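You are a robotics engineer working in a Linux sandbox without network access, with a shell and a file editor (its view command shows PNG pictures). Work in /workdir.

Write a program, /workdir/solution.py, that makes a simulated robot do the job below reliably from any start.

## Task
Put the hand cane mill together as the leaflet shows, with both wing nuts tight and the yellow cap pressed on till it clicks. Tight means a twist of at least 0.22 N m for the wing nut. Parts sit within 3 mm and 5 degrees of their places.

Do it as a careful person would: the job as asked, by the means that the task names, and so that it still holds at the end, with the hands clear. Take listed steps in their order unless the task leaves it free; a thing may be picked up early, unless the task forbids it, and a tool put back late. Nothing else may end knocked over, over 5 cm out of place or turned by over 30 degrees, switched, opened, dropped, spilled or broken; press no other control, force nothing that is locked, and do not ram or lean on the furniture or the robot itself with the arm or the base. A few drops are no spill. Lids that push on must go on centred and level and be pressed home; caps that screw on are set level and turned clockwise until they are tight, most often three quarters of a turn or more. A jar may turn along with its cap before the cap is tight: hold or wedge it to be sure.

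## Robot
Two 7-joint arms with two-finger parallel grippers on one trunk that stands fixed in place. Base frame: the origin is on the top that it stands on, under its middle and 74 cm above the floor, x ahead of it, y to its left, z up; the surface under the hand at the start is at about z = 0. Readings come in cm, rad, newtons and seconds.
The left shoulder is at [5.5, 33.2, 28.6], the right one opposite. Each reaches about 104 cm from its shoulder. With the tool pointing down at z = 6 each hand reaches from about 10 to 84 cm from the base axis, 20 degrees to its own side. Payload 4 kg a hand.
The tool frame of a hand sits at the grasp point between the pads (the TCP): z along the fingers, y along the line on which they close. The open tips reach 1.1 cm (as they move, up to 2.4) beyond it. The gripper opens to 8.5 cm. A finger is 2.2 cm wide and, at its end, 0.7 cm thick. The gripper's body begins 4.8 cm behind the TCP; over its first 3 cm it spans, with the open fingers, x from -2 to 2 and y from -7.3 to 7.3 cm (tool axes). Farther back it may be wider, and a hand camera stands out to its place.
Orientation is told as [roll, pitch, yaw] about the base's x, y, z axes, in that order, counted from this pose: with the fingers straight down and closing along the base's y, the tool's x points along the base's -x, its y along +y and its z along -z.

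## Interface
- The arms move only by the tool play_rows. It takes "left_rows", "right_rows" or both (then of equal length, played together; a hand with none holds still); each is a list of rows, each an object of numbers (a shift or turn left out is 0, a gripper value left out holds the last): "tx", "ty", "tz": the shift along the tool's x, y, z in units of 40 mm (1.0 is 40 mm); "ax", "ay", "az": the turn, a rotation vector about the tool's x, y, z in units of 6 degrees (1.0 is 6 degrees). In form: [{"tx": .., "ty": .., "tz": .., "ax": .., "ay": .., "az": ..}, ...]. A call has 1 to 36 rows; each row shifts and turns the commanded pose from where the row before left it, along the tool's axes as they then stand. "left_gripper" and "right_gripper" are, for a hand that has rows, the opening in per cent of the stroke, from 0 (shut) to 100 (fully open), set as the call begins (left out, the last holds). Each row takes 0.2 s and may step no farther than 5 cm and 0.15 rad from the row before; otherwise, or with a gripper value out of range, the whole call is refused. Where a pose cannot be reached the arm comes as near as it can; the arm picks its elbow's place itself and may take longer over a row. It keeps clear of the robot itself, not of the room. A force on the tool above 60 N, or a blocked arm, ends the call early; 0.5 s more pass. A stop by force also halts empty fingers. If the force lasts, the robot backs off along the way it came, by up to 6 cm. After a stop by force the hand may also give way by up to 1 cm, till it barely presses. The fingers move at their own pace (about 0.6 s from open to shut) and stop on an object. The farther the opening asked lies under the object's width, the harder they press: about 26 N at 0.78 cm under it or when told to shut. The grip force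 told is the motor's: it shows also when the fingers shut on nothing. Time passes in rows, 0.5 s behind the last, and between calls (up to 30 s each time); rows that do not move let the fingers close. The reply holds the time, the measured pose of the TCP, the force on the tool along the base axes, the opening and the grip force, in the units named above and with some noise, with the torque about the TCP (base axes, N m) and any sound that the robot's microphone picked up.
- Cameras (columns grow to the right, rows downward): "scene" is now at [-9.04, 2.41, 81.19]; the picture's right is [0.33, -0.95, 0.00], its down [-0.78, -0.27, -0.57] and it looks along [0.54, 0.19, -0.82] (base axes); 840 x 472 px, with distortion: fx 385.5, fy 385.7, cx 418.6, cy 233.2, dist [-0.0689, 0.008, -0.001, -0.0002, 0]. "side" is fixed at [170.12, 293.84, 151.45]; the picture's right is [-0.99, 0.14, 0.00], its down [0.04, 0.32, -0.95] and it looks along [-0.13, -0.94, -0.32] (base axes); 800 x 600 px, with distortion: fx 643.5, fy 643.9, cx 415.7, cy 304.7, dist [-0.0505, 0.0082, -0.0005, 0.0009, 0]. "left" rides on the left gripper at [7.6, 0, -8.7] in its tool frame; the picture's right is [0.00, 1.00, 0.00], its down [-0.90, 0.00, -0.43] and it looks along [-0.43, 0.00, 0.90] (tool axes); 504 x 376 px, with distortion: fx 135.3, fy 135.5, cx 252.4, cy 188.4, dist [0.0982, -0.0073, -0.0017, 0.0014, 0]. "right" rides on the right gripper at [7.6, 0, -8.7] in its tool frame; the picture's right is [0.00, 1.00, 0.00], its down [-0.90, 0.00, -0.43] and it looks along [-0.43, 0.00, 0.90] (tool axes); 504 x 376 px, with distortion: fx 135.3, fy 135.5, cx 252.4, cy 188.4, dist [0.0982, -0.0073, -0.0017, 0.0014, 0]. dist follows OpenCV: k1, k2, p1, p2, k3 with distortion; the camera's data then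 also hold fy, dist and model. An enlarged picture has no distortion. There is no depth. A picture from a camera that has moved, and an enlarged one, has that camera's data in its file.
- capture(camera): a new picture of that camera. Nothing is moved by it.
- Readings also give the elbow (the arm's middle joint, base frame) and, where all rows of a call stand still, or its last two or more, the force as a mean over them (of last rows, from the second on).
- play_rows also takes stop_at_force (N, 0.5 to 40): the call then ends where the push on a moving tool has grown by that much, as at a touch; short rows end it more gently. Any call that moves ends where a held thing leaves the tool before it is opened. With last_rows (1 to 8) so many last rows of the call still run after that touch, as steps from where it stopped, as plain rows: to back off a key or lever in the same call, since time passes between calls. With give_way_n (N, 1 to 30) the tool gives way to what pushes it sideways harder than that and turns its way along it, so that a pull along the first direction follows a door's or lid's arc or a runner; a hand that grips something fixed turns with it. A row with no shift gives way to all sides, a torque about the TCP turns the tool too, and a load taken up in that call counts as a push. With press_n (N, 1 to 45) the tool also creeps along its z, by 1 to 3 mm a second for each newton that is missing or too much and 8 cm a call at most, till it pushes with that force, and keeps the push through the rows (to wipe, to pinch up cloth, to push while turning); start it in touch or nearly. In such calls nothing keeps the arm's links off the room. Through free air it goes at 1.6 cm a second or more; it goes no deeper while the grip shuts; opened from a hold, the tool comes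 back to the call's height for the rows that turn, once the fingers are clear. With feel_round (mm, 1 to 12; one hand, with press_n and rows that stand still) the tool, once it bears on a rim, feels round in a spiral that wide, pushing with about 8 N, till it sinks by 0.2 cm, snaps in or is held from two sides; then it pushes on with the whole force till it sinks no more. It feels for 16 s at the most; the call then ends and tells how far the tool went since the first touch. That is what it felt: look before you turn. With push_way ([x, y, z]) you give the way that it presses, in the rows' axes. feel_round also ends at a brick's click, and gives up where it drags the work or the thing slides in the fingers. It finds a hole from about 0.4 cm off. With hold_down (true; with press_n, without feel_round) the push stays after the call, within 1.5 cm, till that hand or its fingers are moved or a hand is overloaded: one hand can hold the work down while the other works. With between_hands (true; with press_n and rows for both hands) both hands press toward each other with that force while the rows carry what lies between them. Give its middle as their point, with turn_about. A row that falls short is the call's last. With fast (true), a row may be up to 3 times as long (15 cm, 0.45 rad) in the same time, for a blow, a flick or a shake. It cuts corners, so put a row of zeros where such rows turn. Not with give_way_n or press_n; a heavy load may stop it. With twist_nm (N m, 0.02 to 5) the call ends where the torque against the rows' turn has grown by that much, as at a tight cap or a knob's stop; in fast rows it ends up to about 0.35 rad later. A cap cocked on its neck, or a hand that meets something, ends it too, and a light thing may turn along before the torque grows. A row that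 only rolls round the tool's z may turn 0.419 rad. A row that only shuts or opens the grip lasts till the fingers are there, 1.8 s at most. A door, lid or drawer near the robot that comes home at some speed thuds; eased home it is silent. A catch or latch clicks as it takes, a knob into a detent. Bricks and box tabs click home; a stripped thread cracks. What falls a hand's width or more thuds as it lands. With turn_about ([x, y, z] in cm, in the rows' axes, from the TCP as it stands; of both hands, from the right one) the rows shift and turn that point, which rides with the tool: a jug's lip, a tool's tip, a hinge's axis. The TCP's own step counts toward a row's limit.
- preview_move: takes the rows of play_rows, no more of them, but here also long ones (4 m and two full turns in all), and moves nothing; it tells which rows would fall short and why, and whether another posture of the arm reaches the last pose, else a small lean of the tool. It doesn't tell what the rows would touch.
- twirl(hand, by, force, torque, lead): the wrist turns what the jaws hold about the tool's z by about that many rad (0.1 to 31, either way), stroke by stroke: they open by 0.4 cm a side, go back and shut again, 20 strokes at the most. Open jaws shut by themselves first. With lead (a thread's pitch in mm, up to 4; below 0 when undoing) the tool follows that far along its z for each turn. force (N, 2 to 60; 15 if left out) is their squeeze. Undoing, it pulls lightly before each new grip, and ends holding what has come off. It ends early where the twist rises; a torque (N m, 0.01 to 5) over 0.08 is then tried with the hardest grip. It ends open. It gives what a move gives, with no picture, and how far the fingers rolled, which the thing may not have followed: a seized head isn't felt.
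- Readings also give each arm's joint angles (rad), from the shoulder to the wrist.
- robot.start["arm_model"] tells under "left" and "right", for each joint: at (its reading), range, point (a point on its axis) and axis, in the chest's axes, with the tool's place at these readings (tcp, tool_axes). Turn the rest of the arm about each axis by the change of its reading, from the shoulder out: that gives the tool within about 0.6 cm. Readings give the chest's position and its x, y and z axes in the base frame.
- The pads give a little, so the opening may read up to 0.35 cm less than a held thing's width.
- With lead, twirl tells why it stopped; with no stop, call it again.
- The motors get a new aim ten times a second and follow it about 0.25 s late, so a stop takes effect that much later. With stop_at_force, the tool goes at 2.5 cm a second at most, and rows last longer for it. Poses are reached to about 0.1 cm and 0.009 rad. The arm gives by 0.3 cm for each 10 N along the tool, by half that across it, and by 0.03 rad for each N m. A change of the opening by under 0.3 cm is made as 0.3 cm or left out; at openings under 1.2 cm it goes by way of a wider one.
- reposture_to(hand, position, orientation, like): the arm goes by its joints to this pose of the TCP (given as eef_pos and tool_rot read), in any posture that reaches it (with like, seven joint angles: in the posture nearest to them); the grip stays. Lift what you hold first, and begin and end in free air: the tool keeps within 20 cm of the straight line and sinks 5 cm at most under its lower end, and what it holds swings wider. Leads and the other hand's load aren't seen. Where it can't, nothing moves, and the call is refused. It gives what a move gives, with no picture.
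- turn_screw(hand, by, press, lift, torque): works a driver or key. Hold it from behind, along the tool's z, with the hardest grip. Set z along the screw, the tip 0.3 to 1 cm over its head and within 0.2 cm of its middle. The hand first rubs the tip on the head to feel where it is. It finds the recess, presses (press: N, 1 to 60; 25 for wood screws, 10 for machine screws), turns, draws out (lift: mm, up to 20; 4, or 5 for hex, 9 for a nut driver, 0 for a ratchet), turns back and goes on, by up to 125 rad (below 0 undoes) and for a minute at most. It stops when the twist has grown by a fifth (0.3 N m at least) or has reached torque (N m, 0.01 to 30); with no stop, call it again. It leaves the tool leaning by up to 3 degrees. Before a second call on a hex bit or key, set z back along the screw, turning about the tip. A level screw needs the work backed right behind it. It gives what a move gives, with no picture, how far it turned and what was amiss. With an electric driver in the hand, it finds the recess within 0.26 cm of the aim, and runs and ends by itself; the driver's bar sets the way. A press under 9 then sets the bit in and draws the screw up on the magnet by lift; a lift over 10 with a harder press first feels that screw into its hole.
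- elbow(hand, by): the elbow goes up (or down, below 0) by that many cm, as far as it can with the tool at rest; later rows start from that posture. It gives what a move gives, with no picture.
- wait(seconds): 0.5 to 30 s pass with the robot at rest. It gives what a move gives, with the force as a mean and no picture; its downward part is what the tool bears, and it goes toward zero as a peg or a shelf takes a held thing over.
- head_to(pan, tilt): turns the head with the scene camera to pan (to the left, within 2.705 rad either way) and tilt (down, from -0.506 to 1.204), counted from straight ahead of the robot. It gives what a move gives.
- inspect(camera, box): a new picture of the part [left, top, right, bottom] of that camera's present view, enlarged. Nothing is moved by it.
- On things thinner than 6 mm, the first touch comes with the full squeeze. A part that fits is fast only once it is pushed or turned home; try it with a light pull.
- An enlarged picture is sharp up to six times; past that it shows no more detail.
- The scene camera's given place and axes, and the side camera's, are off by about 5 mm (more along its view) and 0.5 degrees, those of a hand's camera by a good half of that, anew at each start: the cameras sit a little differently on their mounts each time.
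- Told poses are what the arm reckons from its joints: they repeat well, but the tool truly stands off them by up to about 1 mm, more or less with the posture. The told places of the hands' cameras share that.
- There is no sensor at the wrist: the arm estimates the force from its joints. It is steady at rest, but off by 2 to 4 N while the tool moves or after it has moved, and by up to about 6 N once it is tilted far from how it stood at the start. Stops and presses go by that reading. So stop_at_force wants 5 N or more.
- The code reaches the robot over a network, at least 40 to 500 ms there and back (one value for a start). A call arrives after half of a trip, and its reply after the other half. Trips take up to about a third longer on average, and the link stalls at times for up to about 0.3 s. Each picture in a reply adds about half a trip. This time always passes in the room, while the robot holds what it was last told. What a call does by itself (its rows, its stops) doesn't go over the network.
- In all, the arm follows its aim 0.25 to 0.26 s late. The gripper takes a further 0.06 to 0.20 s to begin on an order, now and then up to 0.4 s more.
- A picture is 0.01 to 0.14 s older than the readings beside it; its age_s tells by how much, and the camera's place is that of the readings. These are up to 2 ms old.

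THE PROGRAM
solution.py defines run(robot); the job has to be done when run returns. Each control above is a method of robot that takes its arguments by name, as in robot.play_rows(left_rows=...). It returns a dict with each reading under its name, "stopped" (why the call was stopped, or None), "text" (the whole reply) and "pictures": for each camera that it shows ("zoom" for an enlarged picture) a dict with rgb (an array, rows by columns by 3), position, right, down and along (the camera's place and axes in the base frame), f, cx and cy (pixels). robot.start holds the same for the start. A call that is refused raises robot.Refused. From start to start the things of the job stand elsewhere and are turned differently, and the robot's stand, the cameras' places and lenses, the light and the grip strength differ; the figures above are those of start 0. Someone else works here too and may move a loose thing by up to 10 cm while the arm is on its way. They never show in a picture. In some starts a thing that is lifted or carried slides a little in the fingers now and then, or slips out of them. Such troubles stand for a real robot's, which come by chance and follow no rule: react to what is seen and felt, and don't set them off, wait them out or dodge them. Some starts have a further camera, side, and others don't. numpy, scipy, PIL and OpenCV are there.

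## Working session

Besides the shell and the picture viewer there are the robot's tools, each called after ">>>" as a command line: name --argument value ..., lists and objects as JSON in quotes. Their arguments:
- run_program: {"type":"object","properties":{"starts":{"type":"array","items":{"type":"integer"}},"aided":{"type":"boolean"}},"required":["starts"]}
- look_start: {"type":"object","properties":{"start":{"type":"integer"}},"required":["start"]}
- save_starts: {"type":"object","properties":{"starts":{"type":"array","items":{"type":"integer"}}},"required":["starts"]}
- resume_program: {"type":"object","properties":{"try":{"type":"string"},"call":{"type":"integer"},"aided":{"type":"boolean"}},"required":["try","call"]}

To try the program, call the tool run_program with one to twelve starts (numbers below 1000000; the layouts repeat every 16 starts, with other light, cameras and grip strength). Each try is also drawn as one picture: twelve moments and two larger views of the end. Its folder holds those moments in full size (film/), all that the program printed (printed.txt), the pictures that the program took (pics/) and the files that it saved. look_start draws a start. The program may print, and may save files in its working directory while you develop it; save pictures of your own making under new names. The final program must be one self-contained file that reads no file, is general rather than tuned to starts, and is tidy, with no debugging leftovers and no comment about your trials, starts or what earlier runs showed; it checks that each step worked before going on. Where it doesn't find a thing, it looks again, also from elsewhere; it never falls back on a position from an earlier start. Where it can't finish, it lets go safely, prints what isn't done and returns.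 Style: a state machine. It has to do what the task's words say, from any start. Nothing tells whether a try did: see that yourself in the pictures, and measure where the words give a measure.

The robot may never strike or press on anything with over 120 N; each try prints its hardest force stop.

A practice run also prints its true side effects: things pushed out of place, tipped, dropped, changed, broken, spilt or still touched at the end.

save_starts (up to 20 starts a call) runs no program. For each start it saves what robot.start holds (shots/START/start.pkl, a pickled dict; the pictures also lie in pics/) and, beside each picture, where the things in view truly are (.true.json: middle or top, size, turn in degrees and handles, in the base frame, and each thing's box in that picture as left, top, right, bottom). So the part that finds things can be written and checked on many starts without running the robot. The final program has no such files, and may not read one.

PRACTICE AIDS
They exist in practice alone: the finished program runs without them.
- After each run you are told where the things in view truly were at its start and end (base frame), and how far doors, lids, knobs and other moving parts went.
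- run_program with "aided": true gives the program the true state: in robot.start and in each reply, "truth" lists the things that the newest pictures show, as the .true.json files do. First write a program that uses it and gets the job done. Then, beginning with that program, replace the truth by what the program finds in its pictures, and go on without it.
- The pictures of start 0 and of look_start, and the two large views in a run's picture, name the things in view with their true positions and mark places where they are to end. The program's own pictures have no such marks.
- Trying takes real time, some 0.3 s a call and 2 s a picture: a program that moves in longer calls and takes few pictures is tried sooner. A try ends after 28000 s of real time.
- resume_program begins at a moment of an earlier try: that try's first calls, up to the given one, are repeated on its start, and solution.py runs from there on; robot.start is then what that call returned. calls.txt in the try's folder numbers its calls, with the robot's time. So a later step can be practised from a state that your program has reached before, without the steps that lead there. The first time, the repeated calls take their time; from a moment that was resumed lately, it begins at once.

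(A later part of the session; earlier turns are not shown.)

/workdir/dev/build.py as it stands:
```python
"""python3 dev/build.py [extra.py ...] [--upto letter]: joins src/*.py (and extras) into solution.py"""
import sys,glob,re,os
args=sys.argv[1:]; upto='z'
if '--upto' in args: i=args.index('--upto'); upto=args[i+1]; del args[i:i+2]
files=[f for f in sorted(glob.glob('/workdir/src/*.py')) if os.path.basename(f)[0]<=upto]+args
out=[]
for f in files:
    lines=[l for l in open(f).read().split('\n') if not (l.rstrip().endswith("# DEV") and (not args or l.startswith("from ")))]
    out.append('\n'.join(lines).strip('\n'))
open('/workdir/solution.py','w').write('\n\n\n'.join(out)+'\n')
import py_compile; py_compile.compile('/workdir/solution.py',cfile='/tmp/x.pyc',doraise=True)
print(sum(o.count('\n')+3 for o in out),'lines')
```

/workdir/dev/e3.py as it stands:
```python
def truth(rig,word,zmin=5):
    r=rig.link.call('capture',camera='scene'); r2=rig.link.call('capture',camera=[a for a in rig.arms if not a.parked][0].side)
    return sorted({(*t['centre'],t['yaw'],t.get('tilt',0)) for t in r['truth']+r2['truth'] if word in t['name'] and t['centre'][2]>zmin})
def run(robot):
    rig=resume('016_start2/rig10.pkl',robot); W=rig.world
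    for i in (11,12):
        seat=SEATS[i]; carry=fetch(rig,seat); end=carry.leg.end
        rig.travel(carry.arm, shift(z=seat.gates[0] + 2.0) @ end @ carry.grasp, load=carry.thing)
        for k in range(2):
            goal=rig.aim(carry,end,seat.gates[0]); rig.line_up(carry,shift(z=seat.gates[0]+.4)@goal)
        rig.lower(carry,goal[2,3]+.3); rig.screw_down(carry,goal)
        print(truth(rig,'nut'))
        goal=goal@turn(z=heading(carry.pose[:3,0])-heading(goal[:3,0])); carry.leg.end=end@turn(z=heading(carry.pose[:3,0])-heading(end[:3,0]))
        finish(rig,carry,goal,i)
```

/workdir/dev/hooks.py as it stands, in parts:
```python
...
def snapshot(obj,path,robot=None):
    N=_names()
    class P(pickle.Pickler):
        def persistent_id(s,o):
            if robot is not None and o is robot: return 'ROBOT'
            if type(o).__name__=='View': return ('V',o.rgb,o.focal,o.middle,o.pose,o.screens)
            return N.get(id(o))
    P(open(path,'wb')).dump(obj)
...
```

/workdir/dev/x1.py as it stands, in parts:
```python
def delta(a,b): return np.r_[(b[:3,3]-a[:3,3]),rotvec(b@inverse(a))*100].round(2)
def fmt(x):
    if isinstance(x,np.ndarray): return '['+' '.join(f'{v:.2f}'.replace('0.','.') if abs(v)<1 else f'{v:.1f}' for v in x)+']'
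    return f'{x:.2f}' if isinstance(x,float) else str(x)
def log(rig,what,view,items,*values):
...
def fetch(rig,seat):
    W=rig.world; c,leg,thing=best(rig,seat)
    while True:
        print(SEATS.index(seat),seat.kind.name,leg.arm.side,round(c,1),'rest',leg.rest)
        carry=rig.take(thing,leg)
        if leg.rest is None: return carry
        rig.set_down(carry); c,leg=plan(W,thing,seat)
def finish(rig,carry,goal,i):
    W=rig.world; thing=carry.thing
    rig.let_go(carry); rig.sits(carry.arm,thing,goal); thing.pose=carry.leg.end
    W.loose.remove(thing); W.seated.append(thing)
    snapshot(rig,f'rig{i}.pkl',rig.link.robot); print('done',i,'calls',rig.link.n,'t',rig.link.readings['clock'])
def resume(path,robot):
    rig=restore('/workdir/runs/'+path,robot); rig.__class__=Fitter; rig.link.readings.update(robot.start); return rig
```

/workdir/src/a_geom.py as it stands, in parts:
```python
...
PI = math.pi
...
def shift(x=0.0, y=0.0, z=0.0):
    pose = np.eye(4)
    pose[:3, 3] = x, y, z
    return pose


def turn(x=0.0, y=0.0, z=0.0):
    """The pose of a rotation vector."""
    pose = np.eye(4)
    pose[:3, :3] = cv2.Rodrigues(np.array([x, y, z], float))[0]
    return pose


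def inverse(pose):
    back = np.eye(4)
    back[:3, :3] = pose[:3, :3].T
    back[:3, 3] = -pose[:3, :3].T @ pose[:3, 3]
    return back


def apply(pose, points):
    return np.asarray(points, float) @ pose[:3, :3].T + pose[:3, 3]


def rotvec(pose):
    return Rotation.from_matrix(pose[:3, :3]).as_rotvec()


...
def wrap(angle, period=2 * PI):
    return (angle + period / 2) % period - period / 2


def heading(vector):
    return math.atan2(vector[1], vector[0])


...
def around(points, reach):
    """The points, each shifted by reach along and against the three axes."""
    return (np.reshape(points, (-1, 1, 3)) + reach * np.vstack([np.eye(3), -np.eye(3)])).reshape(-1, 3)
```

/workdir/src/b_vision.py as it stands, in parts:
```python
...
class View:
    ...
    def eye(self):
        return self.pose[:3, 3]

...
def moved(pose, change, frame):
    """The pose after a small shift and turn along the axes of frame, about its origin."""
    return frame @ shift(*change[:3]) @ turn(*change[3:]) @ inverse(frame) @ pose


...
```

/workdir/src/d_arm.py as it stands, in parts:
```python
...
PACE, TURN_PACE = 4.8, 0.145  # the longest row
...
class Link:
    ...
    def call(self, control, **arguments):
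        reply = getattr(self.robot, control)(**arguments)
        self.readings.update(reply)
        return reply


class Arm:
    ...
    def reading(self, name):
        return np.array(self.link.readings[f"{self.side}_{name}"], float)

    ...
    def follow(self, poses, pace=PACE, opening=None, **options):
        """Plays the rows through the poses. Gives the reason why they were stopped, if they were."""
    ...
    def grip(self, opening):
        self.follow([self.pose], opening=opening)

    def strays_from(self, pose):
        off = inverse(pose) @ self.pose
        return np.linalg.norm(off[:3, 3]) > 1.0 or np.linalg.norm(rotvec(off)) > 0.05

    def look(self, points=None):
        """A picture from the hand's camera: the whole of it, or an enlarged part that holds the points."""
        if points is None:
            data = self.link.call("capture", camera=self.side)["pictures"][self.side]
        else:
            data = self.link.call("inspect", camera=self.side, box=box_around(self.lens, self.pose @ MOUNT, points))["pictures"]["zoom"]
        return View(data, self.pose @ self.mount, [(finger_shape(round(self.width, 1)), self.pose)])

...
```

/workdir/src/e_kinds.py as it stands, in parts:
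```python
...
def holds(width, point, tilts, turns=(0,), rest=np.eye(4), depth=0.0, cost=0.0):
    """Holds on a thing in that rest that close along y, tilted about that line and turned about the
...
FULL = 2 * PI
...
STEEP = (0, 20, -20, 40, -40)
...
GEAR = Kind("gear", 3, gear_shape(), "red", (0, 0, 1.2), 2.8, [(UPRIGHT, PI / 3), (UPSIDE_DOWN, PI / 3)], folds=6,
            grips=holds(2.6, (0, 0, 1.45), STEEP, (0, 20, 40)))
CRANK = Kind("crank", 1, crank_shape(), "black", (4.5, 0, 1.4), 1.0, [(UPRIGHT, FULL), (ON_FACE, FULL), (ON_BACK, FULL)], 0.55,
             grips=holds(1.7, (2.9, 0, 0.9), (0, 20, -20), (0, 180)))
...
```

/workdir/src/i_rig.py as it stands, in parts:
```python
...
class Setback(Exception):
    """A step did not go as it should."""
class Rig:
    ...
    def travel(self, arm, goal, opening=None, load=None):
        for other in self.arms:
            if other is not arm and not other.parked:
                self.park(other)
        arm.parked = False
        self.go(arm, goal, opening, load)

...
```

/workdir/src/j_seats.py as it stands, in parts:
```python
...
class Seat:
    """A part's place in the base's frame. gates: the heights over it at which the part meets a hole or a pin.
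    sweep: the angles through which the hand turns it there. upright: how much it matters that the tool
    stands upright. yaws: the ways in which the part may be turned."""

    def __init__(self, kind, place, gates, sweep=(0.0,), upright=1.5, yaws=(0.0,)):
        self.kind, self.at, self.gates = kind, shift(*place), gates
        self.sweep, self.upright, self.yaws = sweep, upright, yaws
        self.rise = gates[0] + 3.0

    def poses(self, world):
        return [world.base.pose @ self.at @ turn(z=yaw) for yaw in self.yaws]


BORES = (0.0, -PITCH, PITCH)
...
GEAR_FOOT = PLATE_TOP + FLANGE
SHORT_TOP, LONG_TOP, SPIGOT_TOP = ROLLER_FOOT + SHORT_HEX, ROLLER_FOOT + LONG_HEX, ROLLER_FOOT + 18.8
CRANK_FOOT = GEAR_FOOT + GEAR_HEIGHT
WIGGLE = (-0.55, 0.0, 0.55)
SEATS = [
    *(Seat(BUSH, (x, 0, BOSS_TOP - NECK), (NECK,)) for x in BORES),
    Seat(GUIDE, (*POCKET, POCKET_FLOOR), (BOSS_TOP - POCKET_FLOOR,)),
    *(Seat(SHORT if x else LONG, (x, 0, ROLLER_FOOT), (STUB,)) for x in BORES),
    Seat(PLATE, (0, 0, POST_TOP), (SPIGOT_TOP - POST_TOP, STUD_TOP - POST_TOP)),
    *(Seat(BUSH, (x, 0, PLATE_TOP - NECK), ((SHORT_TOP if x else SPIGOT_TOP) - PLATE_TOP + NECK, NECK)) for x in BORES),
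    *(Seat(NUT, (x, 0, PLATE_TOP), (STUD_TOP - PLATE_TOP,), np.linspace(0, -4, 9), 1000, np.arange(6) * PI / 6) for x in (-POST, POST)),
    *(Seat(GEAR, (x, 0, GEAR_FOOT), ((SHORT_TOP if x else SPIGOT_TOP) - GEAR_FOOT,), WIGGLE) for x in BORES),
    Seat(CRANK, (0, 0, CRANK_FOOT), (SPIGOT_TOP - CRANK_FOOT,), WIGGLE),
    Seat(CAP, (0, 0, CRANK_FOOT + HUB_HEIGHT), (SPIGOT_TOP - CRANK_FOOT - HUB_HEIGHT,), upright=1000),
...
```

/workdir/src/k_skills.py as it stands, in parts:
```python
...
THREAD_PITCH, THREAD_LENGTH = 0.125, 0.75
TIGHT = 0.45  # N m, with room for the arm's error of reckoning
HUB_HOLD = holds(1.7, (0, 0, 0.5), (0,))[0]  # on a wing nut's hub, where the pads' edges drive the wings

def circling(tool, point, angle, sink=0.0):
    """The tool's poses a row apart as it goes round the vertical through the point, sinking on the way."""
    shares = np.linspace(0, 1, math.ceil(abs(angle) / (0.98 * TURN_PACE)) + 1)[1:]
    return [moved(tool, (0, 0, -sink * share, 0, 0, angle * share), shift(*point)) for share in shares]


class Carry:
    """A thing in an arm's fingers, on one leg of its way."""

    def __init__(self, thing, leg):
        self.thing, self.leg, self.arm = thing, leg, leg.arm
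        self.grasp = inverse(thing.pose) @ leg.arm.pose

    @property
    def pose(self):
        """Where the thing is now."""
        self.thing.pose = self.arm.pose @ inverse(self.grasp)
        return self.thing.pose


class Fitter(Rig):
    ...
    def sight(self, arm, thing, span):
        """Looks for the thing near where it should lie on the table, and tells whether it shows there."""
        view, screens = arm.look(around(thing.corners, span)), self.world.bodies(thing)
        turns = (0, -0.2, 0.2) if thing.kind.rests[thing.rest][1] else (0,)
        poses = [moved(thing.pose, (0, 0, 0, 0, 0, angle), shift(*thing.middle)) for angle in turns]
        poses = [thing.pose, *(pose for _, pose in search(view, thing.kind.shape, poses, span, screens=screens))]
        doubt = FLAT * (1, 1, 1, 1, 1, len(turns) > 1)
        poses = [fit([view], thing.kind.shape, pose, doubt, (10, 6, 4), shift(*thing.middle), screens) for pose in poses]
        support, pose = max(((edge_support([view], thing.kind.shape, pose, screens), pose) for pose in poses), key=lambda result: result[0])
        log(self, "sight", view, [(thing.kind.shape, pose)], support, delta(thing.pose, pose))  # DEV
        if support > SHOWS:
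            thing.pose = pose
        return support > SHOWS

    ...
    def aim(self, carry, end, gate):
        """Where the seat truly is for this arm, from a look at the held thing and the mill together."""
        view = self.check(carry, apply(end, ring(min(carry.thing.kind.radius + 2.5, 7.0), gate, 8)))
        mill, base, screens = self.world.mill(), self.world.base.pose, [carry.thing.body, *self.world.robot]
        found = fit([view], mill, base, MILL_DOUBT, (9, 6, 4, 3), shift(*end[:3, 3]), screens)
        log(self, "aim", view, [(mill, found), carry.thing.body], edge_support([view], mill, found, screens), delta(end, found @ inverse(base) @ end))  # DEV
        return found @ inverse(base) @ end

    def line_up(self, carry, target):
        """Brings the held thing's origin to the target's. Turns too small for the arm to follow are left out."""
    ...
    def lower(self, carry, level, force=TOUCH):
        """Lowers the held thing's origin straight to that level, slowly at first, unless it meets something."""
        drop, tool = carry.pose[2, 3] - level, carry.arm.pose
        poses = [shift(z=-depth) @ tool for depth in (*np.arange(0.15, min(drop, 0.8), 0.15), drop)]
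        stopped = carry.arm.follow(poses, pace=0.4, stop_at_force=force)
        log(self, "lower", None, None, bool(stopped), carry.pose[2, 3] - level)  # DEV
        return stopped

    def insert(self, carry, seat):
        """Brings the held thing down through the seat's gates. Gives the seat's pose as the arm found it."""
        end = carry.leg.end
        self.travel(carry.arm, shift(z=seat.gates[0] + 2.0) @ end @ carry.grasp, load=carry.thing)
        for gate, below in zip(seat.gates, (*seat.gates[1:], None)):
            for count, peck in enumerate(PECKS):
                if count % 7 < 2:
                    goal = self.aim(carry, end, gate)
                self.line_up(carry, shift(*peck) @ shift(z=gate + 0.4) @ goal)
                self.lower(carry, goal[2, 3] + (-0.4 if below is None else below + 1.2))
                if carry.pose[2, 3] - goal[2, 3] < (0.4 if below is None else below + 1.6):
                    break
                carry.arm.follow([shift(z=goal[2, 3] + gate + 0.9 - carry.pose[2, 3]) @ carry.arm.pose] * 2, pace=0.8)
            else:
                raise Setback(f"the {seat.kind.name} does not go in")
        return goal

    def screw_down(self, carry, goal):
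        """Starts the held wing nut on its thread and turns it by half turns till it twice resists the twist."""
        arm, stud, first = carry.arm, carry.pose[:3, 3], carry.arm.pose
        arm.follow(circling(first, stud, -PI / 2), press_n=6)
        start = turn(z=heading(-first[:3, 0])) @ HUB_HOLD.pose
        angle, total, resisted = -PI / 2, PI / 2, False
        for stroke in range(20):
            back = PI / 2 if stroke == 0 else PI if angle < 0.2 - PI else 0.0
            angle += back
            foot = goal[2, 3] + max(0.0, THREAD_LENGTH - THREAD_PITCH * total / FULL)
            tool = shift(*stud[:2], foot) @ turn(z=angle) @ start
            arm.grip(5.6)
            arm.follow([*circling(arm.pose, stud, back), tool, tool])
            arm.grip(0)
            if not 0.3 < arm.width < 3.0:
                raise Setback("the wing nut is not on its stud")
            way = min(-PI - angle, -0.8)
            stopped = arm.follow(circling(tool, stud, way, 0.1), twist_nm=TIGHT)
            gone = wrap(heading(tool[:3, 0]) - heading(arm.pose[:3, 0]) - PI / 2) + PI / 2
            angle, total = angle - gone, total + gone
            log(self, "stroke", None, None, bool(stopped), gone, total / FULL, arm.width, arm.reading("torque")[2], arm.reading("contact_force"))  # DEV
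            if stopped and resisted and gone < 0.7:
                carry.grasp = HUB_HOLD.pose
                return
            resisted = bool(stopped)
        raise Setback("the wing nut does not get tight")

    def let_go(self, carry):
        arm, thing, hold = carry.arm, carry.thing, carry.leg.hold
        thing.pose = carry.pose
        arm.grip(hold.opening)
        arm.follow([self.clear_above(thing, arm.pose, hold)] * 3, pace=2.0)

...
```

```bash
cd /workdir && python3 - <<'E'
s=open('src/d_arm.py').read()
s=s.replace('''    def strays_from(''','''    def roll(self, angle, advance=0.0, about=None, **options):
        """Turns the hand clockwise about its own z, or a line along it through a point, and advances along that."""
        start = self.pose
        axis = np.eye(4) if about is None else shift(*apply(inverse(start), about))
        shares = np.linspace(0, 1, math.ceil(abs(angle) / (0.98 * TURN_PACE)) + 1)
        return self.follow([start @ axis @ shift(z=advance * share) @ turn(z=angle * share) @ inverse(axis) for share in shares[1:]], **options)

    def strays_from(''')
open('src/d_arm.py','w').write(s)
s=open('src/k_skills.py').read()
a=s.index('def circling'); b=s.index('class Carry:'); s=s[:a]+s[b:]
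a=s.index('    def screw_down'); b=s.index('    def let_go')
s=s[:a]+'''    def screw_down(self, carry, goal):
        """Starts the held wing nut on its thread and turns it by half turns till it twice resists the twist."""
        arm, stud = carry.arm, carry.pose[:3, 3]
        start = turn(z=heading(-arm.pose[:3, 0])) @ HUB_HOLD.pose
        arm.roll(PI / 2, about=stud, press_n=6)
        angle, total, resisted = PI / 2, PI / 2, False
        for stroke in range(20):
            back = PI / 2 if stroke == 0 else PI if angle > PI - 0.2 else 0.01
            angle -= back
            foot = goal[2, 3] + max(0.0, THREAD_LENGTH - THREAD_PITCH * total / FULL)
            tool = shift(*stud[:2], foot) @ turn(z=-angle) @ start
            arm.grip(5.6)
            arm.roll(-back)
            arm.follow([tool])
            arm.grip(0)
            if not 0.3 < arm.width < 3.3:
                raise Setback("the wing nut is not on its stud")
            stopped = arm.roll(max(PI - angle, 0.8), 0.1, twist_nm=TIGHT)
            gone = wrap(rotvec(inverse(tool) @ arm.pose)[2] - PI / 2) + PI / 2
            angle, total = angle + gone, total + gone
            log(self, "stroke", None, None, bool(stopped), gone, total / FULL, arm.width, (arm.pose - tool)[:3, 3], arm.reading("torque")[2], arm.reading("contact_force"))  # DEV
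            if stopped and resisted and gone < 0.7:
                carry.grasp = HUB_HOLD.pose
                return
            resisted = bool(stopped)
        raise Setback("the wing nut does not get tight")

'''+s[b:]
open('src/k_skills.py','w').write(s)
E
python3 dev/build.py dev/hooks.py dev/x1.py dev/e3.py
```

```text
1507 lines
```

>>> resume_program --try "016_start2" --call 233 --aided true

```text
start 2: the program ran to its end; ended at 1017 s after 216 calls; force stops 0; side effects: none; picture: runs/026_start2/film.png
truly, at the start (base frame, cm): flanged bush middle [43.4, 4.9, 1.3], turned -1.0 degrees; flanged bush middle [59.6, -23.6, 1.3], turned 90.0 degrees; flanged bush middle [47.0, -13.2, 1.3], turned -23.0 degrees; flanged bush middle [31.0, 23.9, 1.3], turned 165.0 degrees; flanged bush middle [49.9, 6.8, 1.3], turned -32.0 degrees; flanged bush middle [36.5, -25.5, 1.3], turned 127.0 degrees; short-shaft roller middle [20.2, 5.2, 7.7], turned 170.0 degrees; gear middle [32.9, 46.6, 1.2], turned 70.0 degrees; long-shaft roller middle [51.7, -21.8, 9.4], turned -81.0 degrees; gear middle [42.2, 49.8, 1.2], turned -49.0 degrees; short-shaft roller middle [54.9, -12.8, 7.7], turned 96.0 degrees; gear middle [56.5, 32.4, 1.2], turned -57.0 degrees; bearing plate middle [57.1, 9.1, 0.7], turned -94.0 degrees; crank middle [56.1, 61.8, 3.9], turned 30.0 degrees; cane guide middle [22.1, 25.1, 4.5], turned 47.0 degrees; wing nut middle [50.0, 53.2, 0.7], turned 113.0 degrees
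truly, at the end (base frame, cm): flanged bush middle [40.0, 19.5, 15.6], turned 127.0 degrees; flanged bush middle [40.1, 25.1, 15.6], turned -19.0 degrees; flanged bush middle [40.1, 30.5, 15.6], turned -98.0 degrees; short-shaft roller middle [40.1, 19.5, 11.5], turned -105.0 degrees; gear middle [32.9, 46.6, 1.2], turned 70.0 degrees; long-shaft roller middle [40.1, 25.1, 13.2], turned -30.0 degrees; gear middle [42.2, 49.8, 1.2], turned -49.0 degrees; short-shaft roller middle [40.1, 30.4, 11.5], turned -30.0 degrees; gear middle [56.5, 32.4, 1.2], turned -57.0 degrees; bearing plate middle [40.0, 25.0, 14.9], turned -90.0 degrees; crank middle [56.1, 61.8, 3.9], turned 30.0 degrees; cane guide middle [44.5, 22.3, 7.7], turned 90.0 degrees; wing nut middle [40.0, 37.5, 16.8], turned -176.0 degrees; wing nut middle [40.0, 12.5, 16.8], turned 125.0 degrees; shaft cap middle [41.2, 67.2, 1.1], turned 23.0 degrees; cane mill leaflet middle [9.4, 63.4, 13.3], turned 88.0 degrees
.68 [.01 .06 -.03] -0.02 [.60 -.80 -.90]
  328 stroke True 2.29 6.12 1.57 [.02 .00 -.03] -0.12 [-.20 .00 -.10]
  333 stroke True 0.08 6.13 1.60 [.02 .00 -.00] -0.26 [.10 -1.6 -.10]
[(40.0, 12.5, 16.8, 125.0, 0)]
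  338 sits 0.41 [.04 -.17 .49 -1.1 -.60 -.11]
done 11 calls 338 t 761.0
12 wing nut left 13.5 rest 1
  340 sight 0.73 [-.08 -.03 -.00 .00 .00 1.9]
  341 down [.01 -.02 -.01 .04 -.09 .02]
  344 check 0.74 [.01 .03 -.07 -1.1 2.5 .80] 4.19 -0.50
  346 check 0.69 [-.03 -.00 .04 .07 -.04 .10] 4.19 -0.50
  350 line 3 [-.04 -.07 .06 -.01 -.12 -.49]
  351 lower True 0.18
  354 sight 0.68 [.05 -.01 .00 -.00 -.00 -.56]
12 wing nut left 9.1 rest 0
  356 sight 0.70 [.10 -.12 .00 .00 -.00 .10]
  357 down [-.01 .05 -.02 -.07 -.45 -.11]
  360 check 0.63 [.07 .04 -.22 .42 -.57 .12] 4.19 -1.10
  362 check 0.62 [.01 -.01 -.02 -.69 1.7 -.44] 4.19 -0.90
  363 line 1 [-.00 -.04 -.02 -.36 -.04 .27]
  364 lower False 0.25
  367 sight 0.56 [-.02 -.03 -.00 -.00 -.00 .92]
12 wing nut left 0.5 rest None
  369 sight 0.66 [-.01 .03 -.00 .00 .00 -.48]
  370 down [-.04 -.04 -.07 -.40 -.20 .06]
  373 check 0.59 [-.08 -.07 .08 .65 .51 -.90] 4.16 -0.50
  375 check 0.68 [-.00 .00 -.01 -.04 .98 -.30] 4.16 0.20
  375 aim 0.73 [-.04 -.01 -.00 .00 .00 .13]
  376 line 1 [.01 .02 -.06 .17 -.11 -.42]
  377 check 0.64 [-.00 -.00 .01 .08 .02 .02] 4.16 -0.40
  377 aim 0.78 [-.06 .01 .01 -.00 .00 .12]
  377 line 0 [.03 -.01 -.08 .15 -.03 -.43]
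  378 lower True 0.33
  384 stroke False 3.15 0.75 1.68 [-.06 .12 -.03] 0.00 [-3.1 1.6 .00]
  389 stroke False 3.14 1.25 1.68 [-.06 .10 -.09] -0.04 [-3.7 .20 .50]
  394 stroke False 3.14 1.75 1.68 [-.06 .05 -.12] 0.20 [-.90 2.9 .10]
  399 stroke False 3.15 2.25 1.68 [-.05 .02 -.07] 0.05 [-4.0 -1.1 1.7]
  404 stroke False 3.13 2.75 1.68 [-.04 .06 -.03] -0.15 [.50 3.2 -.30]
  409 stroke False 3.14 3.25 1.68 [-.03 .10 -.07] 0.03 [-.40 2.1 .20]
  414 stroke False 3.15 3.75 1.63 [-.09 .14 .01] -0.07 [-3.7 2.9 -.20]
  419 stroke False 3.14 4.25 1.68 [-.06 .08 -.04] 0.25 [-.80 3.4 -.30]
  424 stroke False 3.14 4.75 1.68 [-.03 .06 -.05] -0.05 [.00 .00 -.80]
  429 stroke False 3.14 5.25 1.68 [-.04 .06 -.05] 0.02 [-2.8 .50 .80]
  434 stroke False 3.14 5.75 1.68 [-.04 .04 -.07] -0.01 [-.60 -.50 -2.0]
  439 stroke True 2.28 6.11 1.57 [.05 .03 .00] -0.16 [.20 -.30 .40]
  444 stroke True 0.07 6.12 1.57 [-.02 .05 .07] -0.30 [.40 .20 -.20]
[(40.0, 12.5, 16.8, 125.0, 0), (40.0, 37.5, 16.8, -176.0, 0)]
  449 sits 0.46 [.21 -.11 .50 .54 .15 2.9]
done 12 calls 449 t 1016.2
```

```bash
cd /workdir && cat > dev/e4.py <<'E'
def truth(rig,word,zmin=5):
    r=rig.link.call('capture',camera='scene'); r2=rig.link.call('capture',camera=[a for a in rig.arms if not a.parked][0].side)
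    return sorted({(*t['centre'][1:],t['yaw']%60,t.get('tilt',0)) for t in r['truth']+r2['truth'] if word in t['name'] and t['centre'][2]>zmin})
def run(robot):
    rig=resume('026_start2/rig12.pkl',robot); W=rig.world
    for i in (13,14,15):
        seat=SEATS[i]; carry=fetch(rig,seat); end=carry.leg.end; arm=carry.arm
        rig.travel(carry.arm, shift(z=seat.gates[0] + 2.0) @ end @ carry.grasp, load=carry.thing)
        for k in range(2):
            goal=rig.aim(carry,end,seat.gates[0]); rig.line_up(carry,shift(z=seat.gates[0]+.4)@goal)
        H=lambda:round(carry.pose[2,3]-goal[2,3],2)
        print('roll',truth(rig,'roller'),'gear',truth(rig,'gear'))
        rig.lower(carry,goal[2,3]-.3)
        for ang in (.55,-1.1,1.1,-1.1):
            if H()<.3: break
            print(H(),'roll',truth(rig,'roller'),'gear',truth(rig,'gear'))
            arm.roll(ang,about=carry.pose[:3,3],press_n=5); print(H(),arm.reading('contact_force'))
            rig.lower(carry,goal[2,3]-.3)
        print(H(),'roll',truth(rig,'roller'),'gear',truth(rig,'gear'))
        if H()>.5: snapshot(rig,'stuck.pkl',robot); return
        goal=goal@turn(z=heading(carry.pose[:3,0])-heading(goal[:3,0])); carry.leg.end=end@turn(z=heading(carry.pose[:3,0])-heading(end[:3,0]))
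        finish(rig,carry,goal,i)
E
python3 dev/build.py dev/hooks.py dev/x1.py dev/e4.py
```

```text
1515 lines
```

>>> resume_program --try "026_start2" --call 449 --aided true

```text
start 2: the program ran to its end; ended at 1099 s after 75 calls; force stops 0; side effects: trapiche gear2 is still touched; picture: runs/027_start2/film.png
truly, at the start (base frame, cm): flanged bush middle [43.4, 4.9, 1.3], turned -1.0 degrees; flanged bush middle [59.6, -23.6, 1.3], turned 90.0 degrees; flanged bush middle [47.0, -13.2, 1.3], turned -23.0 degrees; flanged bush middle [31.0, 23.9, 1.3], turned 165.0 degrees; flanged bush middle [49.9, 6.8, 1.3], turned -32.0 degrees; flanged bush middle [36.5, -25.5, 1.3], turned 127.0 degrees; short-shaft roller middle [20.2, 5.2, 7.7], turned 170.0 degrees; gear middle [32.9, 46.6, 1.2], turned 70.0 degrees; long-shaft roller middle [51.7, -21.8, 9.4], turned -81.0 degrees; gear middle [42.2, 49.8, 1.2], turned -49.0 degrees; short-shaft roller middle [54.9, -12.8, 7.7], turned 96.0 degrees; gear middle [56.5, 32.4, 1.2], turned -57.0 degrees; bearing plate middle [57.1, 9.1, 0.7], turned -94.0 degrees; crank middle [56.1, 61.8, 3.9], turned 30.0 degrees; cane guide middle [22.1, 25.1, 4.5], turned 47.0 degrees; wing nut middle [50.0, 53.2, 0.7], turned 113.0 degrees
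truly, at the end (base frame, cm): flanged bush middle [39.9, 19.7, 15.6], turned 113.0 degrees; flanged bush middle [40.1, 30.5, 15.6], turned -98.0 degrees; short-shaft roller middle [40.0, 19.6, 11.5], turned -47.0 degrees; gear middle [32.9, 46.6, 1.2], turned 70.0 degrees; long-shaft roller middle [40.1, 25.1, 13.2], turned -30.0 degrees; gear middle [39.8, 19.8, 18.7], turned 133.0 degrees; short-shaft roller middle [40.1, 30.4, 11.5], turned -30.0 degrees; gear middle [40.1, 25.1, 18.0], turned -92.0 degrees; bearing plate middle [40.0, 25.0, 14.9], turned -90.0 degrees; crank middle [56.1, 61.8, 3.9], turned 30.0 degrees; cane guide middle [44.5, 22.3, 7.7], turned 90.0 degrees; wing nut middle [40.0, 37.5, 16.8], turned -176.0 degrees; wing nut middle [40.0, 12.5, 16.8], turned 125.0 degrees; roller block middle [36.0, -8.0, 1.4], turned 90.0 degrees
13 gear left 1.6 rest None
  451 sight 0.90 [.10 .04 -.00 -.00 .00 .10]
  452 down [.03 -.05 -.04 .19 .21 .43]
  455 check 0.82 [-.04 .01 .05 -.00 .38 -.05] 2.27 -3.50
  457 check 0.80 [.01 -.00 -.01 -.02 -.37 -.09] 2.27 -2.10
  457 aim 0.65 [-.02 .14 -.10 -.00 .00 .16]
  458 line 1 [-.00 -.01 -.03 .19 -.28 -.28]
  459 check 0.82 [-.01 .00 .01 -.00 -.04 .02] 2.27 -3.20
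  459 aim 0.69 [-.04 .12 -.12 -.00 .00 .15]
  459 line 0 [.02 .01 -.03 .23 -.27 -.29]
roll [(19.5, 11.5, 15.0, 0), (25.1, 13.2, 30.0, 0), (30.4, 11.5, 30.0, 0)] gear [(25.1, 24.1, 0.0, 0)]
  464 lower True 4.85
4.55 roll [(19.5, 11.5, 15.0, 0), (25.1, 13.2, 30.0, 0), (30.4, 11.5, 30.0, 0)] gear [(25.1, 22.5, 0.0, 0)]
4.29 [ 0.1  0.1 -2.5]
  470 lower True 0.37
0.07 roll [(19.5, 11.5, 15.0, 0), (25.1, 13.2, 30.0, 0), (30.4, 11.5, 30.0, 0)] gear [(25.1, 18.0, 28.0, 0)]
  477 sits 0.86 [.05 .00 .12 -.20 .40 -.00]
done 13 calls 477 t 1047.1
14 gear left 0.8 rest None
  480 sight 0.89 [.03 -.06 -.00 .00 .00 .19]
  481 down [-.01 .02 -.03 -.00 .19 -.14]
  484 check 0.48 [-.05 -.01 .01 .67 -.02 3.3] 2.32 -2.30
  487 check 0.52 [-.05 -.01 .08 .42 -.16 .07] 2.32 -1.90
  487 aim 0.66 [-.02 .06 .02 .00 .00 .22]
  490 line 3 [.04 .01 .02 .01 -.57 -.13]
  491 check 0.48 [.02 .01 -.03 .36 .30 .20] 2.32 -1.40
  491 aim 0.63 [-.03 .04 .02 .00 .00 .21]
  491 line 0 [.03 -.00 .04 -.35 -.74 -.43]
roll [(19.5, 11.5, 15.0, 0), (25.1, 13.2, 30.0, 0), (30.4, 11.5, 30.0, 0)] gear [(19.5, 20.9, 42.0, 1), (25.1, 18.0, 28.0, 0)]
  496 lower True 2.33
2.03 roll [(19.5, 11.5, 15.0, 0), (25.1, 13.2, 30.0, 0), (30.4, 11.5, 30.0, 0)] gear [(19.5, 20.1, 42.0, 1), (25.1, 18.0, 28.0, 0)]
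1.69 [ 0.7 -0.8 -2.3]
  502 lower True 1.86
1.56 roll [(19.5, 11.5, 15.0, 0), (25.1, 13.2, 30.0, 0), (30.4, 11.5, 30.0, 0)] gear [(19.4, 19.7, 12.0, 10), (25.1, 18.0, 28.0, 0)]
1.22 [ 0.2 -0.3  3.8]
  508 lower True 1.52
1.22 roll [(19.6, 11.5, 13.0, 1), (25.1, 13.2, 30.0, 0), (30.4, 11.5, 30.0, 0)] gear [(19.6, 19.3, 13.0, 7), (25.1, 18.0, 28.0, 0)]
0.96 [-1.  -0.1  4.3]
  514 lower True 1.26
0.96 roll [(19.6, 11.5, 12.0, 2), (25.1, 13.2, 30.0, 0), (30.4, 11.5, 30.0, 0)] gear [(19.6, 19.0, 11.0, 6), (25.1, 18.0, 28.0, 0)]
0.68 [-1.4 -4.1  2.5]
  520 lower True 0.99
0.69 roll [(19.6, 11.5, 13.0, 2), (25.1, 13.2, 30.0, 0), (30.4, 11.5, 30.0, 0)] gear [(19.8, 18.7, 13.0, 5), (25.1, 18.0, 28.0, 0)]
```

```bash
cd /workdir && ls runs/027_start2 runs/027_start2/pics | head -70 | tr '\n' ' '; cat dev/mont.py
```

```text
runs/027_start2: 451_sight.jpg 451_sight.pkl 455_check.jpg 455_check.pkl 457_aim.jpg 457_aim.pkl 457_check.jpg 457_check.pkl 459_aim.jpg 459_aim.pkl 459_check.jpg 459_check.pkl 477_sits.jpg 477_sits.pkl 480_sight.jpg 480_sight.pkl 484_check.jpg 484_check.pkl 487_aim.jpg 487_aim.pkl 487_check.jpg 487_check.pkl 491_aim.jpg 491_aim.pkl 491_check.jpg 491_check.pkl calls.txt film film.png pics printed.txt rig13.pkl solution.py stuck.pkl  runs/027_start2/pics: 504_zoom.json 504_zoom.png 506_zoom.json 506_zoom.png 510_zoom.json 510_zoom.png 512_zoom.json 512_zoom.png 514_zoom.json 514_zoom.png 515_scene.json 515_scene.png 516_left.json 516_left.png 517_scene.json 517_scene.png 518_left.json 518_left.png 520_scene.json 520_scene.png 521_left.json 521_left.png 522_scene.json 522_scene.png 523_left.json 523_left.png 526_scene.json 526_scene.png 527_left.json 527_left.png 528_scene.json 528_scene.png 529_left.json import sys
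from PIL import Image, ImageDraw
def mont(files,out,cols=2,scale=1.0,label=True):
    ims=[Image.open(f).convert('RGB') for f in files]
    ims=[i.resize((int(i.width*scale),int(i.height*scale)),Image.LANCZOS) if scale!=1 else i for i in ims]
    w=max(i.width for i in ims); h=max(i.height for i in ims)
    M=Image.new('RGB',(w*cols,h*((len(ims)+cols-1)//cols)))
    for k,i in enumerate(ims):
        if label: ImageDraw.Draw(i).text((3,3),files[k].split('/')[-1],fill=(0,255,255))
        M.paste(i,((k%cols)*w,(k//cols)*h))
    M.save(out)
if __name__=='__main__':
    mont(sys.argv[4:],sys.argv[1],int(sys.argv[2]),float(sys.argv[3]))
```

```bash
cd /workdir && R=runs/027_start2; python3 dev/mont.py /tmp/m.png 2 0.8 $R/480_sight.jpg $R/484_check.jpg $R/491_aim.jpg $R/477_sits.jpg
```

```text
(no output)
```

View /tmp/m.png

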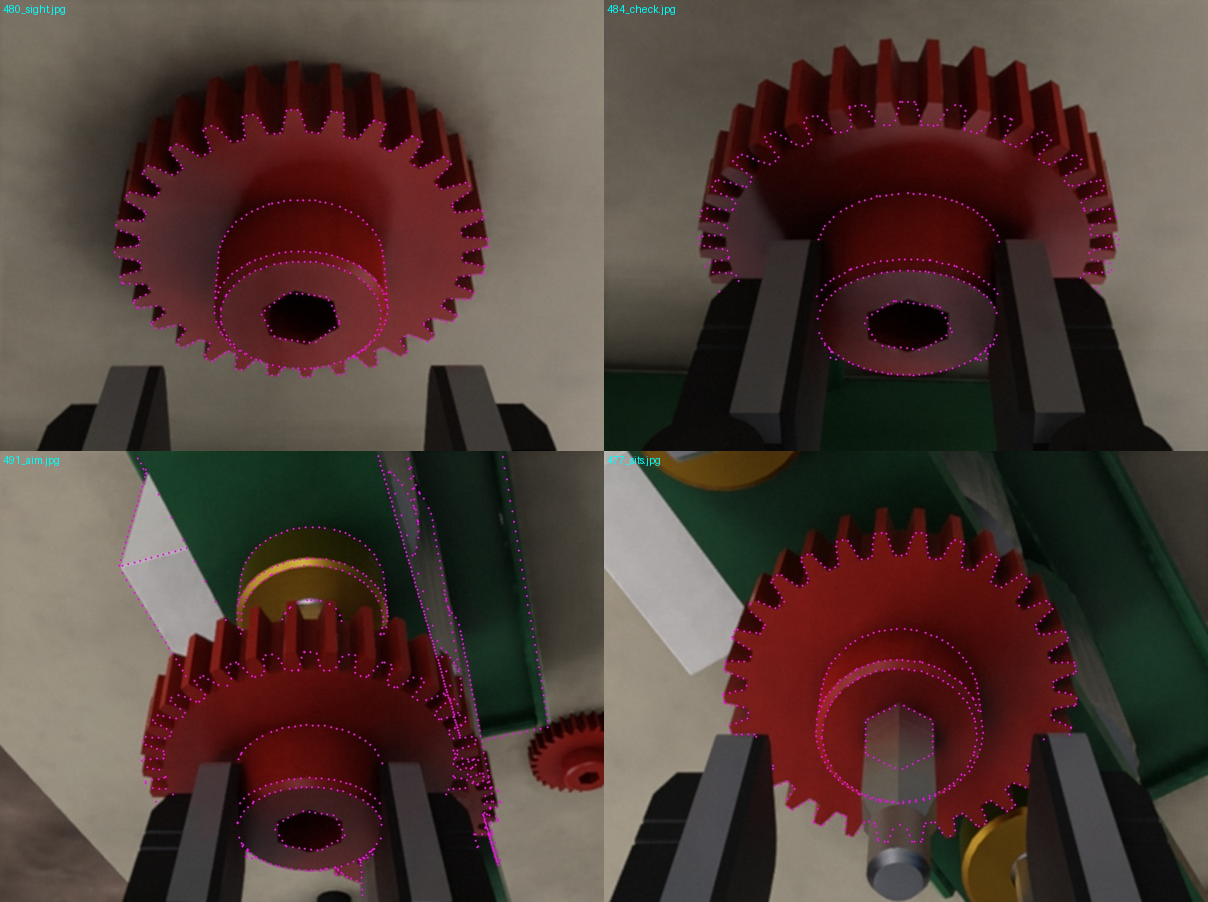

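```bash
cd /workdir && cat > dev/e5.py <<'E'
def truth(rig,word,zmin=5):
    r2=rig.link.call('capture',camera=[a for a in rig.arms if not a.parked][0].side)
    return sorted({(*t['centre'],t['yaw']%60,t.get('tilt',0)) for t in r2['truth'] if word in t['name'] and t['centre'][2]>zmin and t['centre'][1]<22})
def run(robot):
    rig=resume('027_start2/rig13.pkl',robot); W=rig.world; arm=rig.arms[0]; P=arm.pose; pts=around(P[:3,3]-(0,0,3.5),4)
    def pr(w):
        print(w,fmt(delta(P,arm.pose)),fmt(arm.reading('contact_force')),arm.width,truth(rig,'gear'),[t[3:] for t in truth(rig,'roller')]); cv2.imwrite(f'v{w}.jpg',arm.look(pts).rgb[...,::-1])
    pr(0); arm.roll(.55,press_n=5); pr(1)
    for k in range(2,6): arm.follow([shift(z=-.15)@arm.pose]); pr(k)
    arm.grip(3.6); pr(6)
E
python3 dev/build.py dev/hooks.py dev/x1.py dev/e5.py
```

```text
1503 lines
```

>>> resume_program --try "027_start2" --call 496 --aided true

```text
start 2: the program ran to its end; ended at 1092 s after 27 calls; force stops 0; side effects: none; picture: runs/028_start2/film.png
truly, at the start (base frame, cm): flanged bush middle [43.4, 4.9, 1.3], turned -1.0 degrees; flanged bush middle [59.6, -23.6, 1.3], turned 90.0 degrees; flanged bush middle [47.0, -13.2, 1.3], turned -23.0 degrees; flanged bush middle [31.0, 23.9, 1.3], turned 165.0 degrees; flanged bush middle [49.9, 6.8, 1.3], turned -32.0 degrees; flanged bush middle [36.5, -25.5, 1.3], turned 127.0 degrees; short-shaft roller middle [20.2, 5.2, 7.7], turned 170.0 degrees; gear middle [32.9, 46.6, 1.2], turned 70.0 degrees; long-shaft roller middle [51.7, -21.8, 9.4], turned -81.0 degrees; gear middle [42.2, 49.8, 1.2], turned -49.0 degrees; short-shaft roller middle [54.9, -12.8, 7.7], turned 96.0 degrees; gear middle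 [56.5, 32.4, 1.2], turned -57.0 degrees; bearing plate middle [57.1, 9.1, 0.7], turned -94.0 degrees; crank middle [56.1, 61.8, 3.9], turned 30.0 degrees; cane guide middle [22.1, 25.1, 4.5], turned 47.0 degrees; wing nut middle [50.0, 53.2, 0.7], turned 113.0 degrees
truly, at the end (base frame, cm): flanged bush middle [40.1, 25.1, 15.6], turned -19.0 degrees; flanged bush middle [40.1, 30.5, 15.6], turned -98.0 degrees; short-shaft roller middle [40.1, 19.5, 11.5], turned -106.0 degrees; gear middle [32.9, 46.6, 1.2], turned 70.0 degrees; long-shaft roller middle [40.1, 25.1, 13.2], turned -30.0 degrees; gear middle [40.2, 19.5, 18.0], turned 74.0 degrees; short-shaft roller middle [40.1, 30.4, 11.5], turned -30.0 degrees; gear middle [40.1, 25.1, 18.0], turned -92.0 degrees; bearing plate middle [40.0, 25.0, 14.9], turned -90.0 degrees; crank middle [56.1, 61.8, 3.9], turned 30.0 degrees; cane guide middle [44.5, 22.3, 7.7], turned 90.0 degrees; wing nut middle [40.0, 37.5, 16.8], turned -176.0 degrees; wing nut middle [40.0, 12.5, 16.8], turned 125.0 degrees; shaft cap middle [41.2, 67.2, 1.1], turned 23.0 degrees; roller block middle [36.0, -8.0, 1.4], turned 90.0 degrees
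0 [.00 .00 .00 .00 .00 .00] [.80 1.0 -1.9] 2.32 [(40.1, 19.5, 20.1, 42.0, 1)] [(15.0, 0)]
1 [.21 -.10 -.27 6.1 17.6 -52.5] [5.2 -2.2 -2.9] 2.32 [(40.0, 19.5, 19.8, 11.0, 10)] [(15.0, 1)]
2 [.16 -.10 -.33 6.0 17.1 -52.6] [5.5 -2.1 -.60] 2.32 [(40.0, 19.5, 19.8, 11.0, 10)] [(15.0, 1)]
3 [.15 -.09 -.41 6.0 17.1 -52.6] [4.7 -1.9 1.4] 2.32 [(40.0, 19.5, 19.7, 11.0, 10)] [(14.0, 1)]
4 [.15 -.09 -.42 6.0 17.1 -52.5] [4.6 -1.6 3.0] 2.32 [(40.0, 19.5, 19.7, 11.0, 10)] [(14.0, 1)]
5 [.15 -.09 -.45 6.1 17.1 -52.5] [4.1 -1.4 5.1] 2.32 [(40.0, 19.5, 19.7, 11.0, 10)] [(14.0, 1)]
6 [.17 -.11 -.45 6.1 17.1 -52.8] [.80 .90 .20] 3.55 [(40.2, 19.5, 18.0, 14.0, 0)] [(14.0, 0)]
```

```bash
cd /workdir && python3 - <<'E'
s=open('src/d_arm.py').read()
a=s.index('    def roll('); b=s.index('    def strays_from(')
s=s[:a]+'''    def circle(self, angles, point, sink=0.0, **options):
        """Turns the hand about the vertical through the point to each of the angles in turn, sinking on the way."""
        start, way = self.pose, [0.0]
        for angle in angles:
            way += list(np.linspace(way[-1], angle, math.ceil(abs(angle - way[-1]) / (0.98 * TURN_PACE)) + 1)[1:])
        if "press_n" in options:
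            options["push_way"] = [round(float(value), 4) for value in -start[2, :3]]
        depths = np.linspace(0, sink, len(way))
        return self.follow([moved(start, (0, 0, -depth, 0, 0, angle), shift(*point)) for angle, depth in zip(way, depths)][1:], **options)

'''+s[b:]
open('src/d_arm.py','w').write(s)

s=open('src/k_skills.py').read()
s=s.replace("arm.roll(PI / 2, about=stud, press_n=6)","arm.circle([-PI / 2], stud, press_n=6)").replace("arm.roll(-back)","arm.circle([back], stud)")
s=s.replace("arm.roll(max(PI - angle, 0.8), 0.1, twist_nm=TIGHT)","arm.circle([min(angle - PI, -0.8)], stud, 0.1, twist_nm=TIGHT)").replace("else 0.01\n","else 0.0\n")
s=s.replace('''                self.lower(carry, goal[2, 3] + (-0.4 if below is None else below + 1.2))
''','''                level = goal[2, 3] + (-0.4 if below is None else below + 1.2)
                self.lower(carry, level)
                if 0.4 < carry.pose[2, 3] - goal[2, 3] < seat.key + 0.2:
                    carry.arm.circle([*seat.sweep[::2], 0.0], carry.pose[:3, 3], press_n=6)
                    self.lower(carry, level)
''')
s=s.replace('''        turns = (0, -0.2, 0.2) if thing.kind.rests[thing.rest][1] else (0,)''','''        turns = np.radians((0, -12, 12, -24, 24)) if thing.kind.rests[thing.rest][1] else (0,)''')
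open('src/k_skills.py','w').write(s)

s=open('src/e_kinds.py').read()
s=s.replace("grips=holds(2.6, (0, 0, 1.45), STEEP, (0, 20, 40)))","grips=holds(2.6, (0, 0, 1.45), STEEP))")
open('src/e_kinds.py','w').write(s)

s=open('src/j_seats.py').read()
s=s.replace('''    stands upright. yaws: the ways in which the part may be turned."""''','''    stands upright. yaws: the ways in which the part may be turned. key: the height at which it meets a hexagon."""''')
s=s.replace("yaws=(0.0,)):","yaws=(0.0,), key=0.0):").replace("self.sweep, self.upright, self.yaws = sweep, upright, yaws","self.sweep, self.upright, self.yaws, self.key = sweep, upright, yaws, key")
s=s.replace('''    *(Seat(GEAR, (x, 0, GEAR_FOOT), ((SHORT_TOP if x else SPIGOT_TOP) - GEAR_FOOT,), WIGGLE) for x in BORES),
    Seat(CRANK, (0, 0, CRANK_FOOT), (SPIGOT_TOP - CRANK_FOOT,), WIGGLE),''','''    Seat(GEAR, (0, 0, GEAR_FOOT), (SPIGOT_TOP - GEAR_FOOT,), WIGGLE, key=LONG_TOP - GEAR_FOOT),
    *(Seat(GEAR, (x, 0, GEAR_FOOT), (SHORT_TOP - GEAR_FOOT,), WIGGLE, yaws=MESHING, key=SHORT_TOP - GEAR_FOOT) for x in BORES[1:]),
    Seat(CRANK, (0, 0, CRANK_FOOT), (SPIGOT_TOP - CRANK_FOOT,), WIGGLE, key=LONG_TOP - CRANK_FOOT),''')
s=s.replace("SEATS = [","MESHING = np.radians((6, 18, 30, 42, 54))  # the turns at which a tooth meets a gap of the middle gear\nSEATS = [")
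open('src/j_seats.py','w').write(s)
E
cat > dev/e4.py <<'E'
def truth(rig,word,zmin=5):
    r2=rig.link.call('capture',camera=[a for a in rig.arms if not a.parked][0].side)
    return sorted({(*t['centre'],t['yaw'],t.get('tilt',0)) for t in r2['truth'] if word in t['name'] and t['centre'][2]>zmin})
def extra(r):
    return [l[:200] for l in r['text'].split('\n') if not l.startswith(('left','right','chest','head','clock'))]
def run(robot):
    rig=resume('026_start2/rig12.pkl',robot); W=rig.world
    for i in (13,14,15,16):
        seat=SEATS[i]; carry=fetch(rig,seat); goal=rig.insert(carry,seat)
        finish(rig,carry,goal,i)
    seat=SEATS[17]; carry=fetch(rig,seat); end=carry.leg.end; arm=carry.arm
    rig.travel(arm, shift(z=seat.gates[0] + 2.0) @ end @ carry.grasp, load=carry.thing)
    for k in range(2):
        goal=rig.aim(carry,end,seat.gates[0]); rig.line_up(carry,shift(z=seat.gates[0]+.4)@goal)
    rig.carry,rig.goal=carry,goal; snapshot(rig,'cap.pkl',robot); print('calls',rig.link.n)
    for f in (8,12,20,30):
        rig.lower(carry,goal[2,3]-1,f); print(f,extra(rig.link.readings),arm.reading('contact_force'),truth(rig,'cap'))
E
python3 dev/build.py dev/hooks.py dev/x1.py dev/e4.py
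```

```text
1519 lines
```

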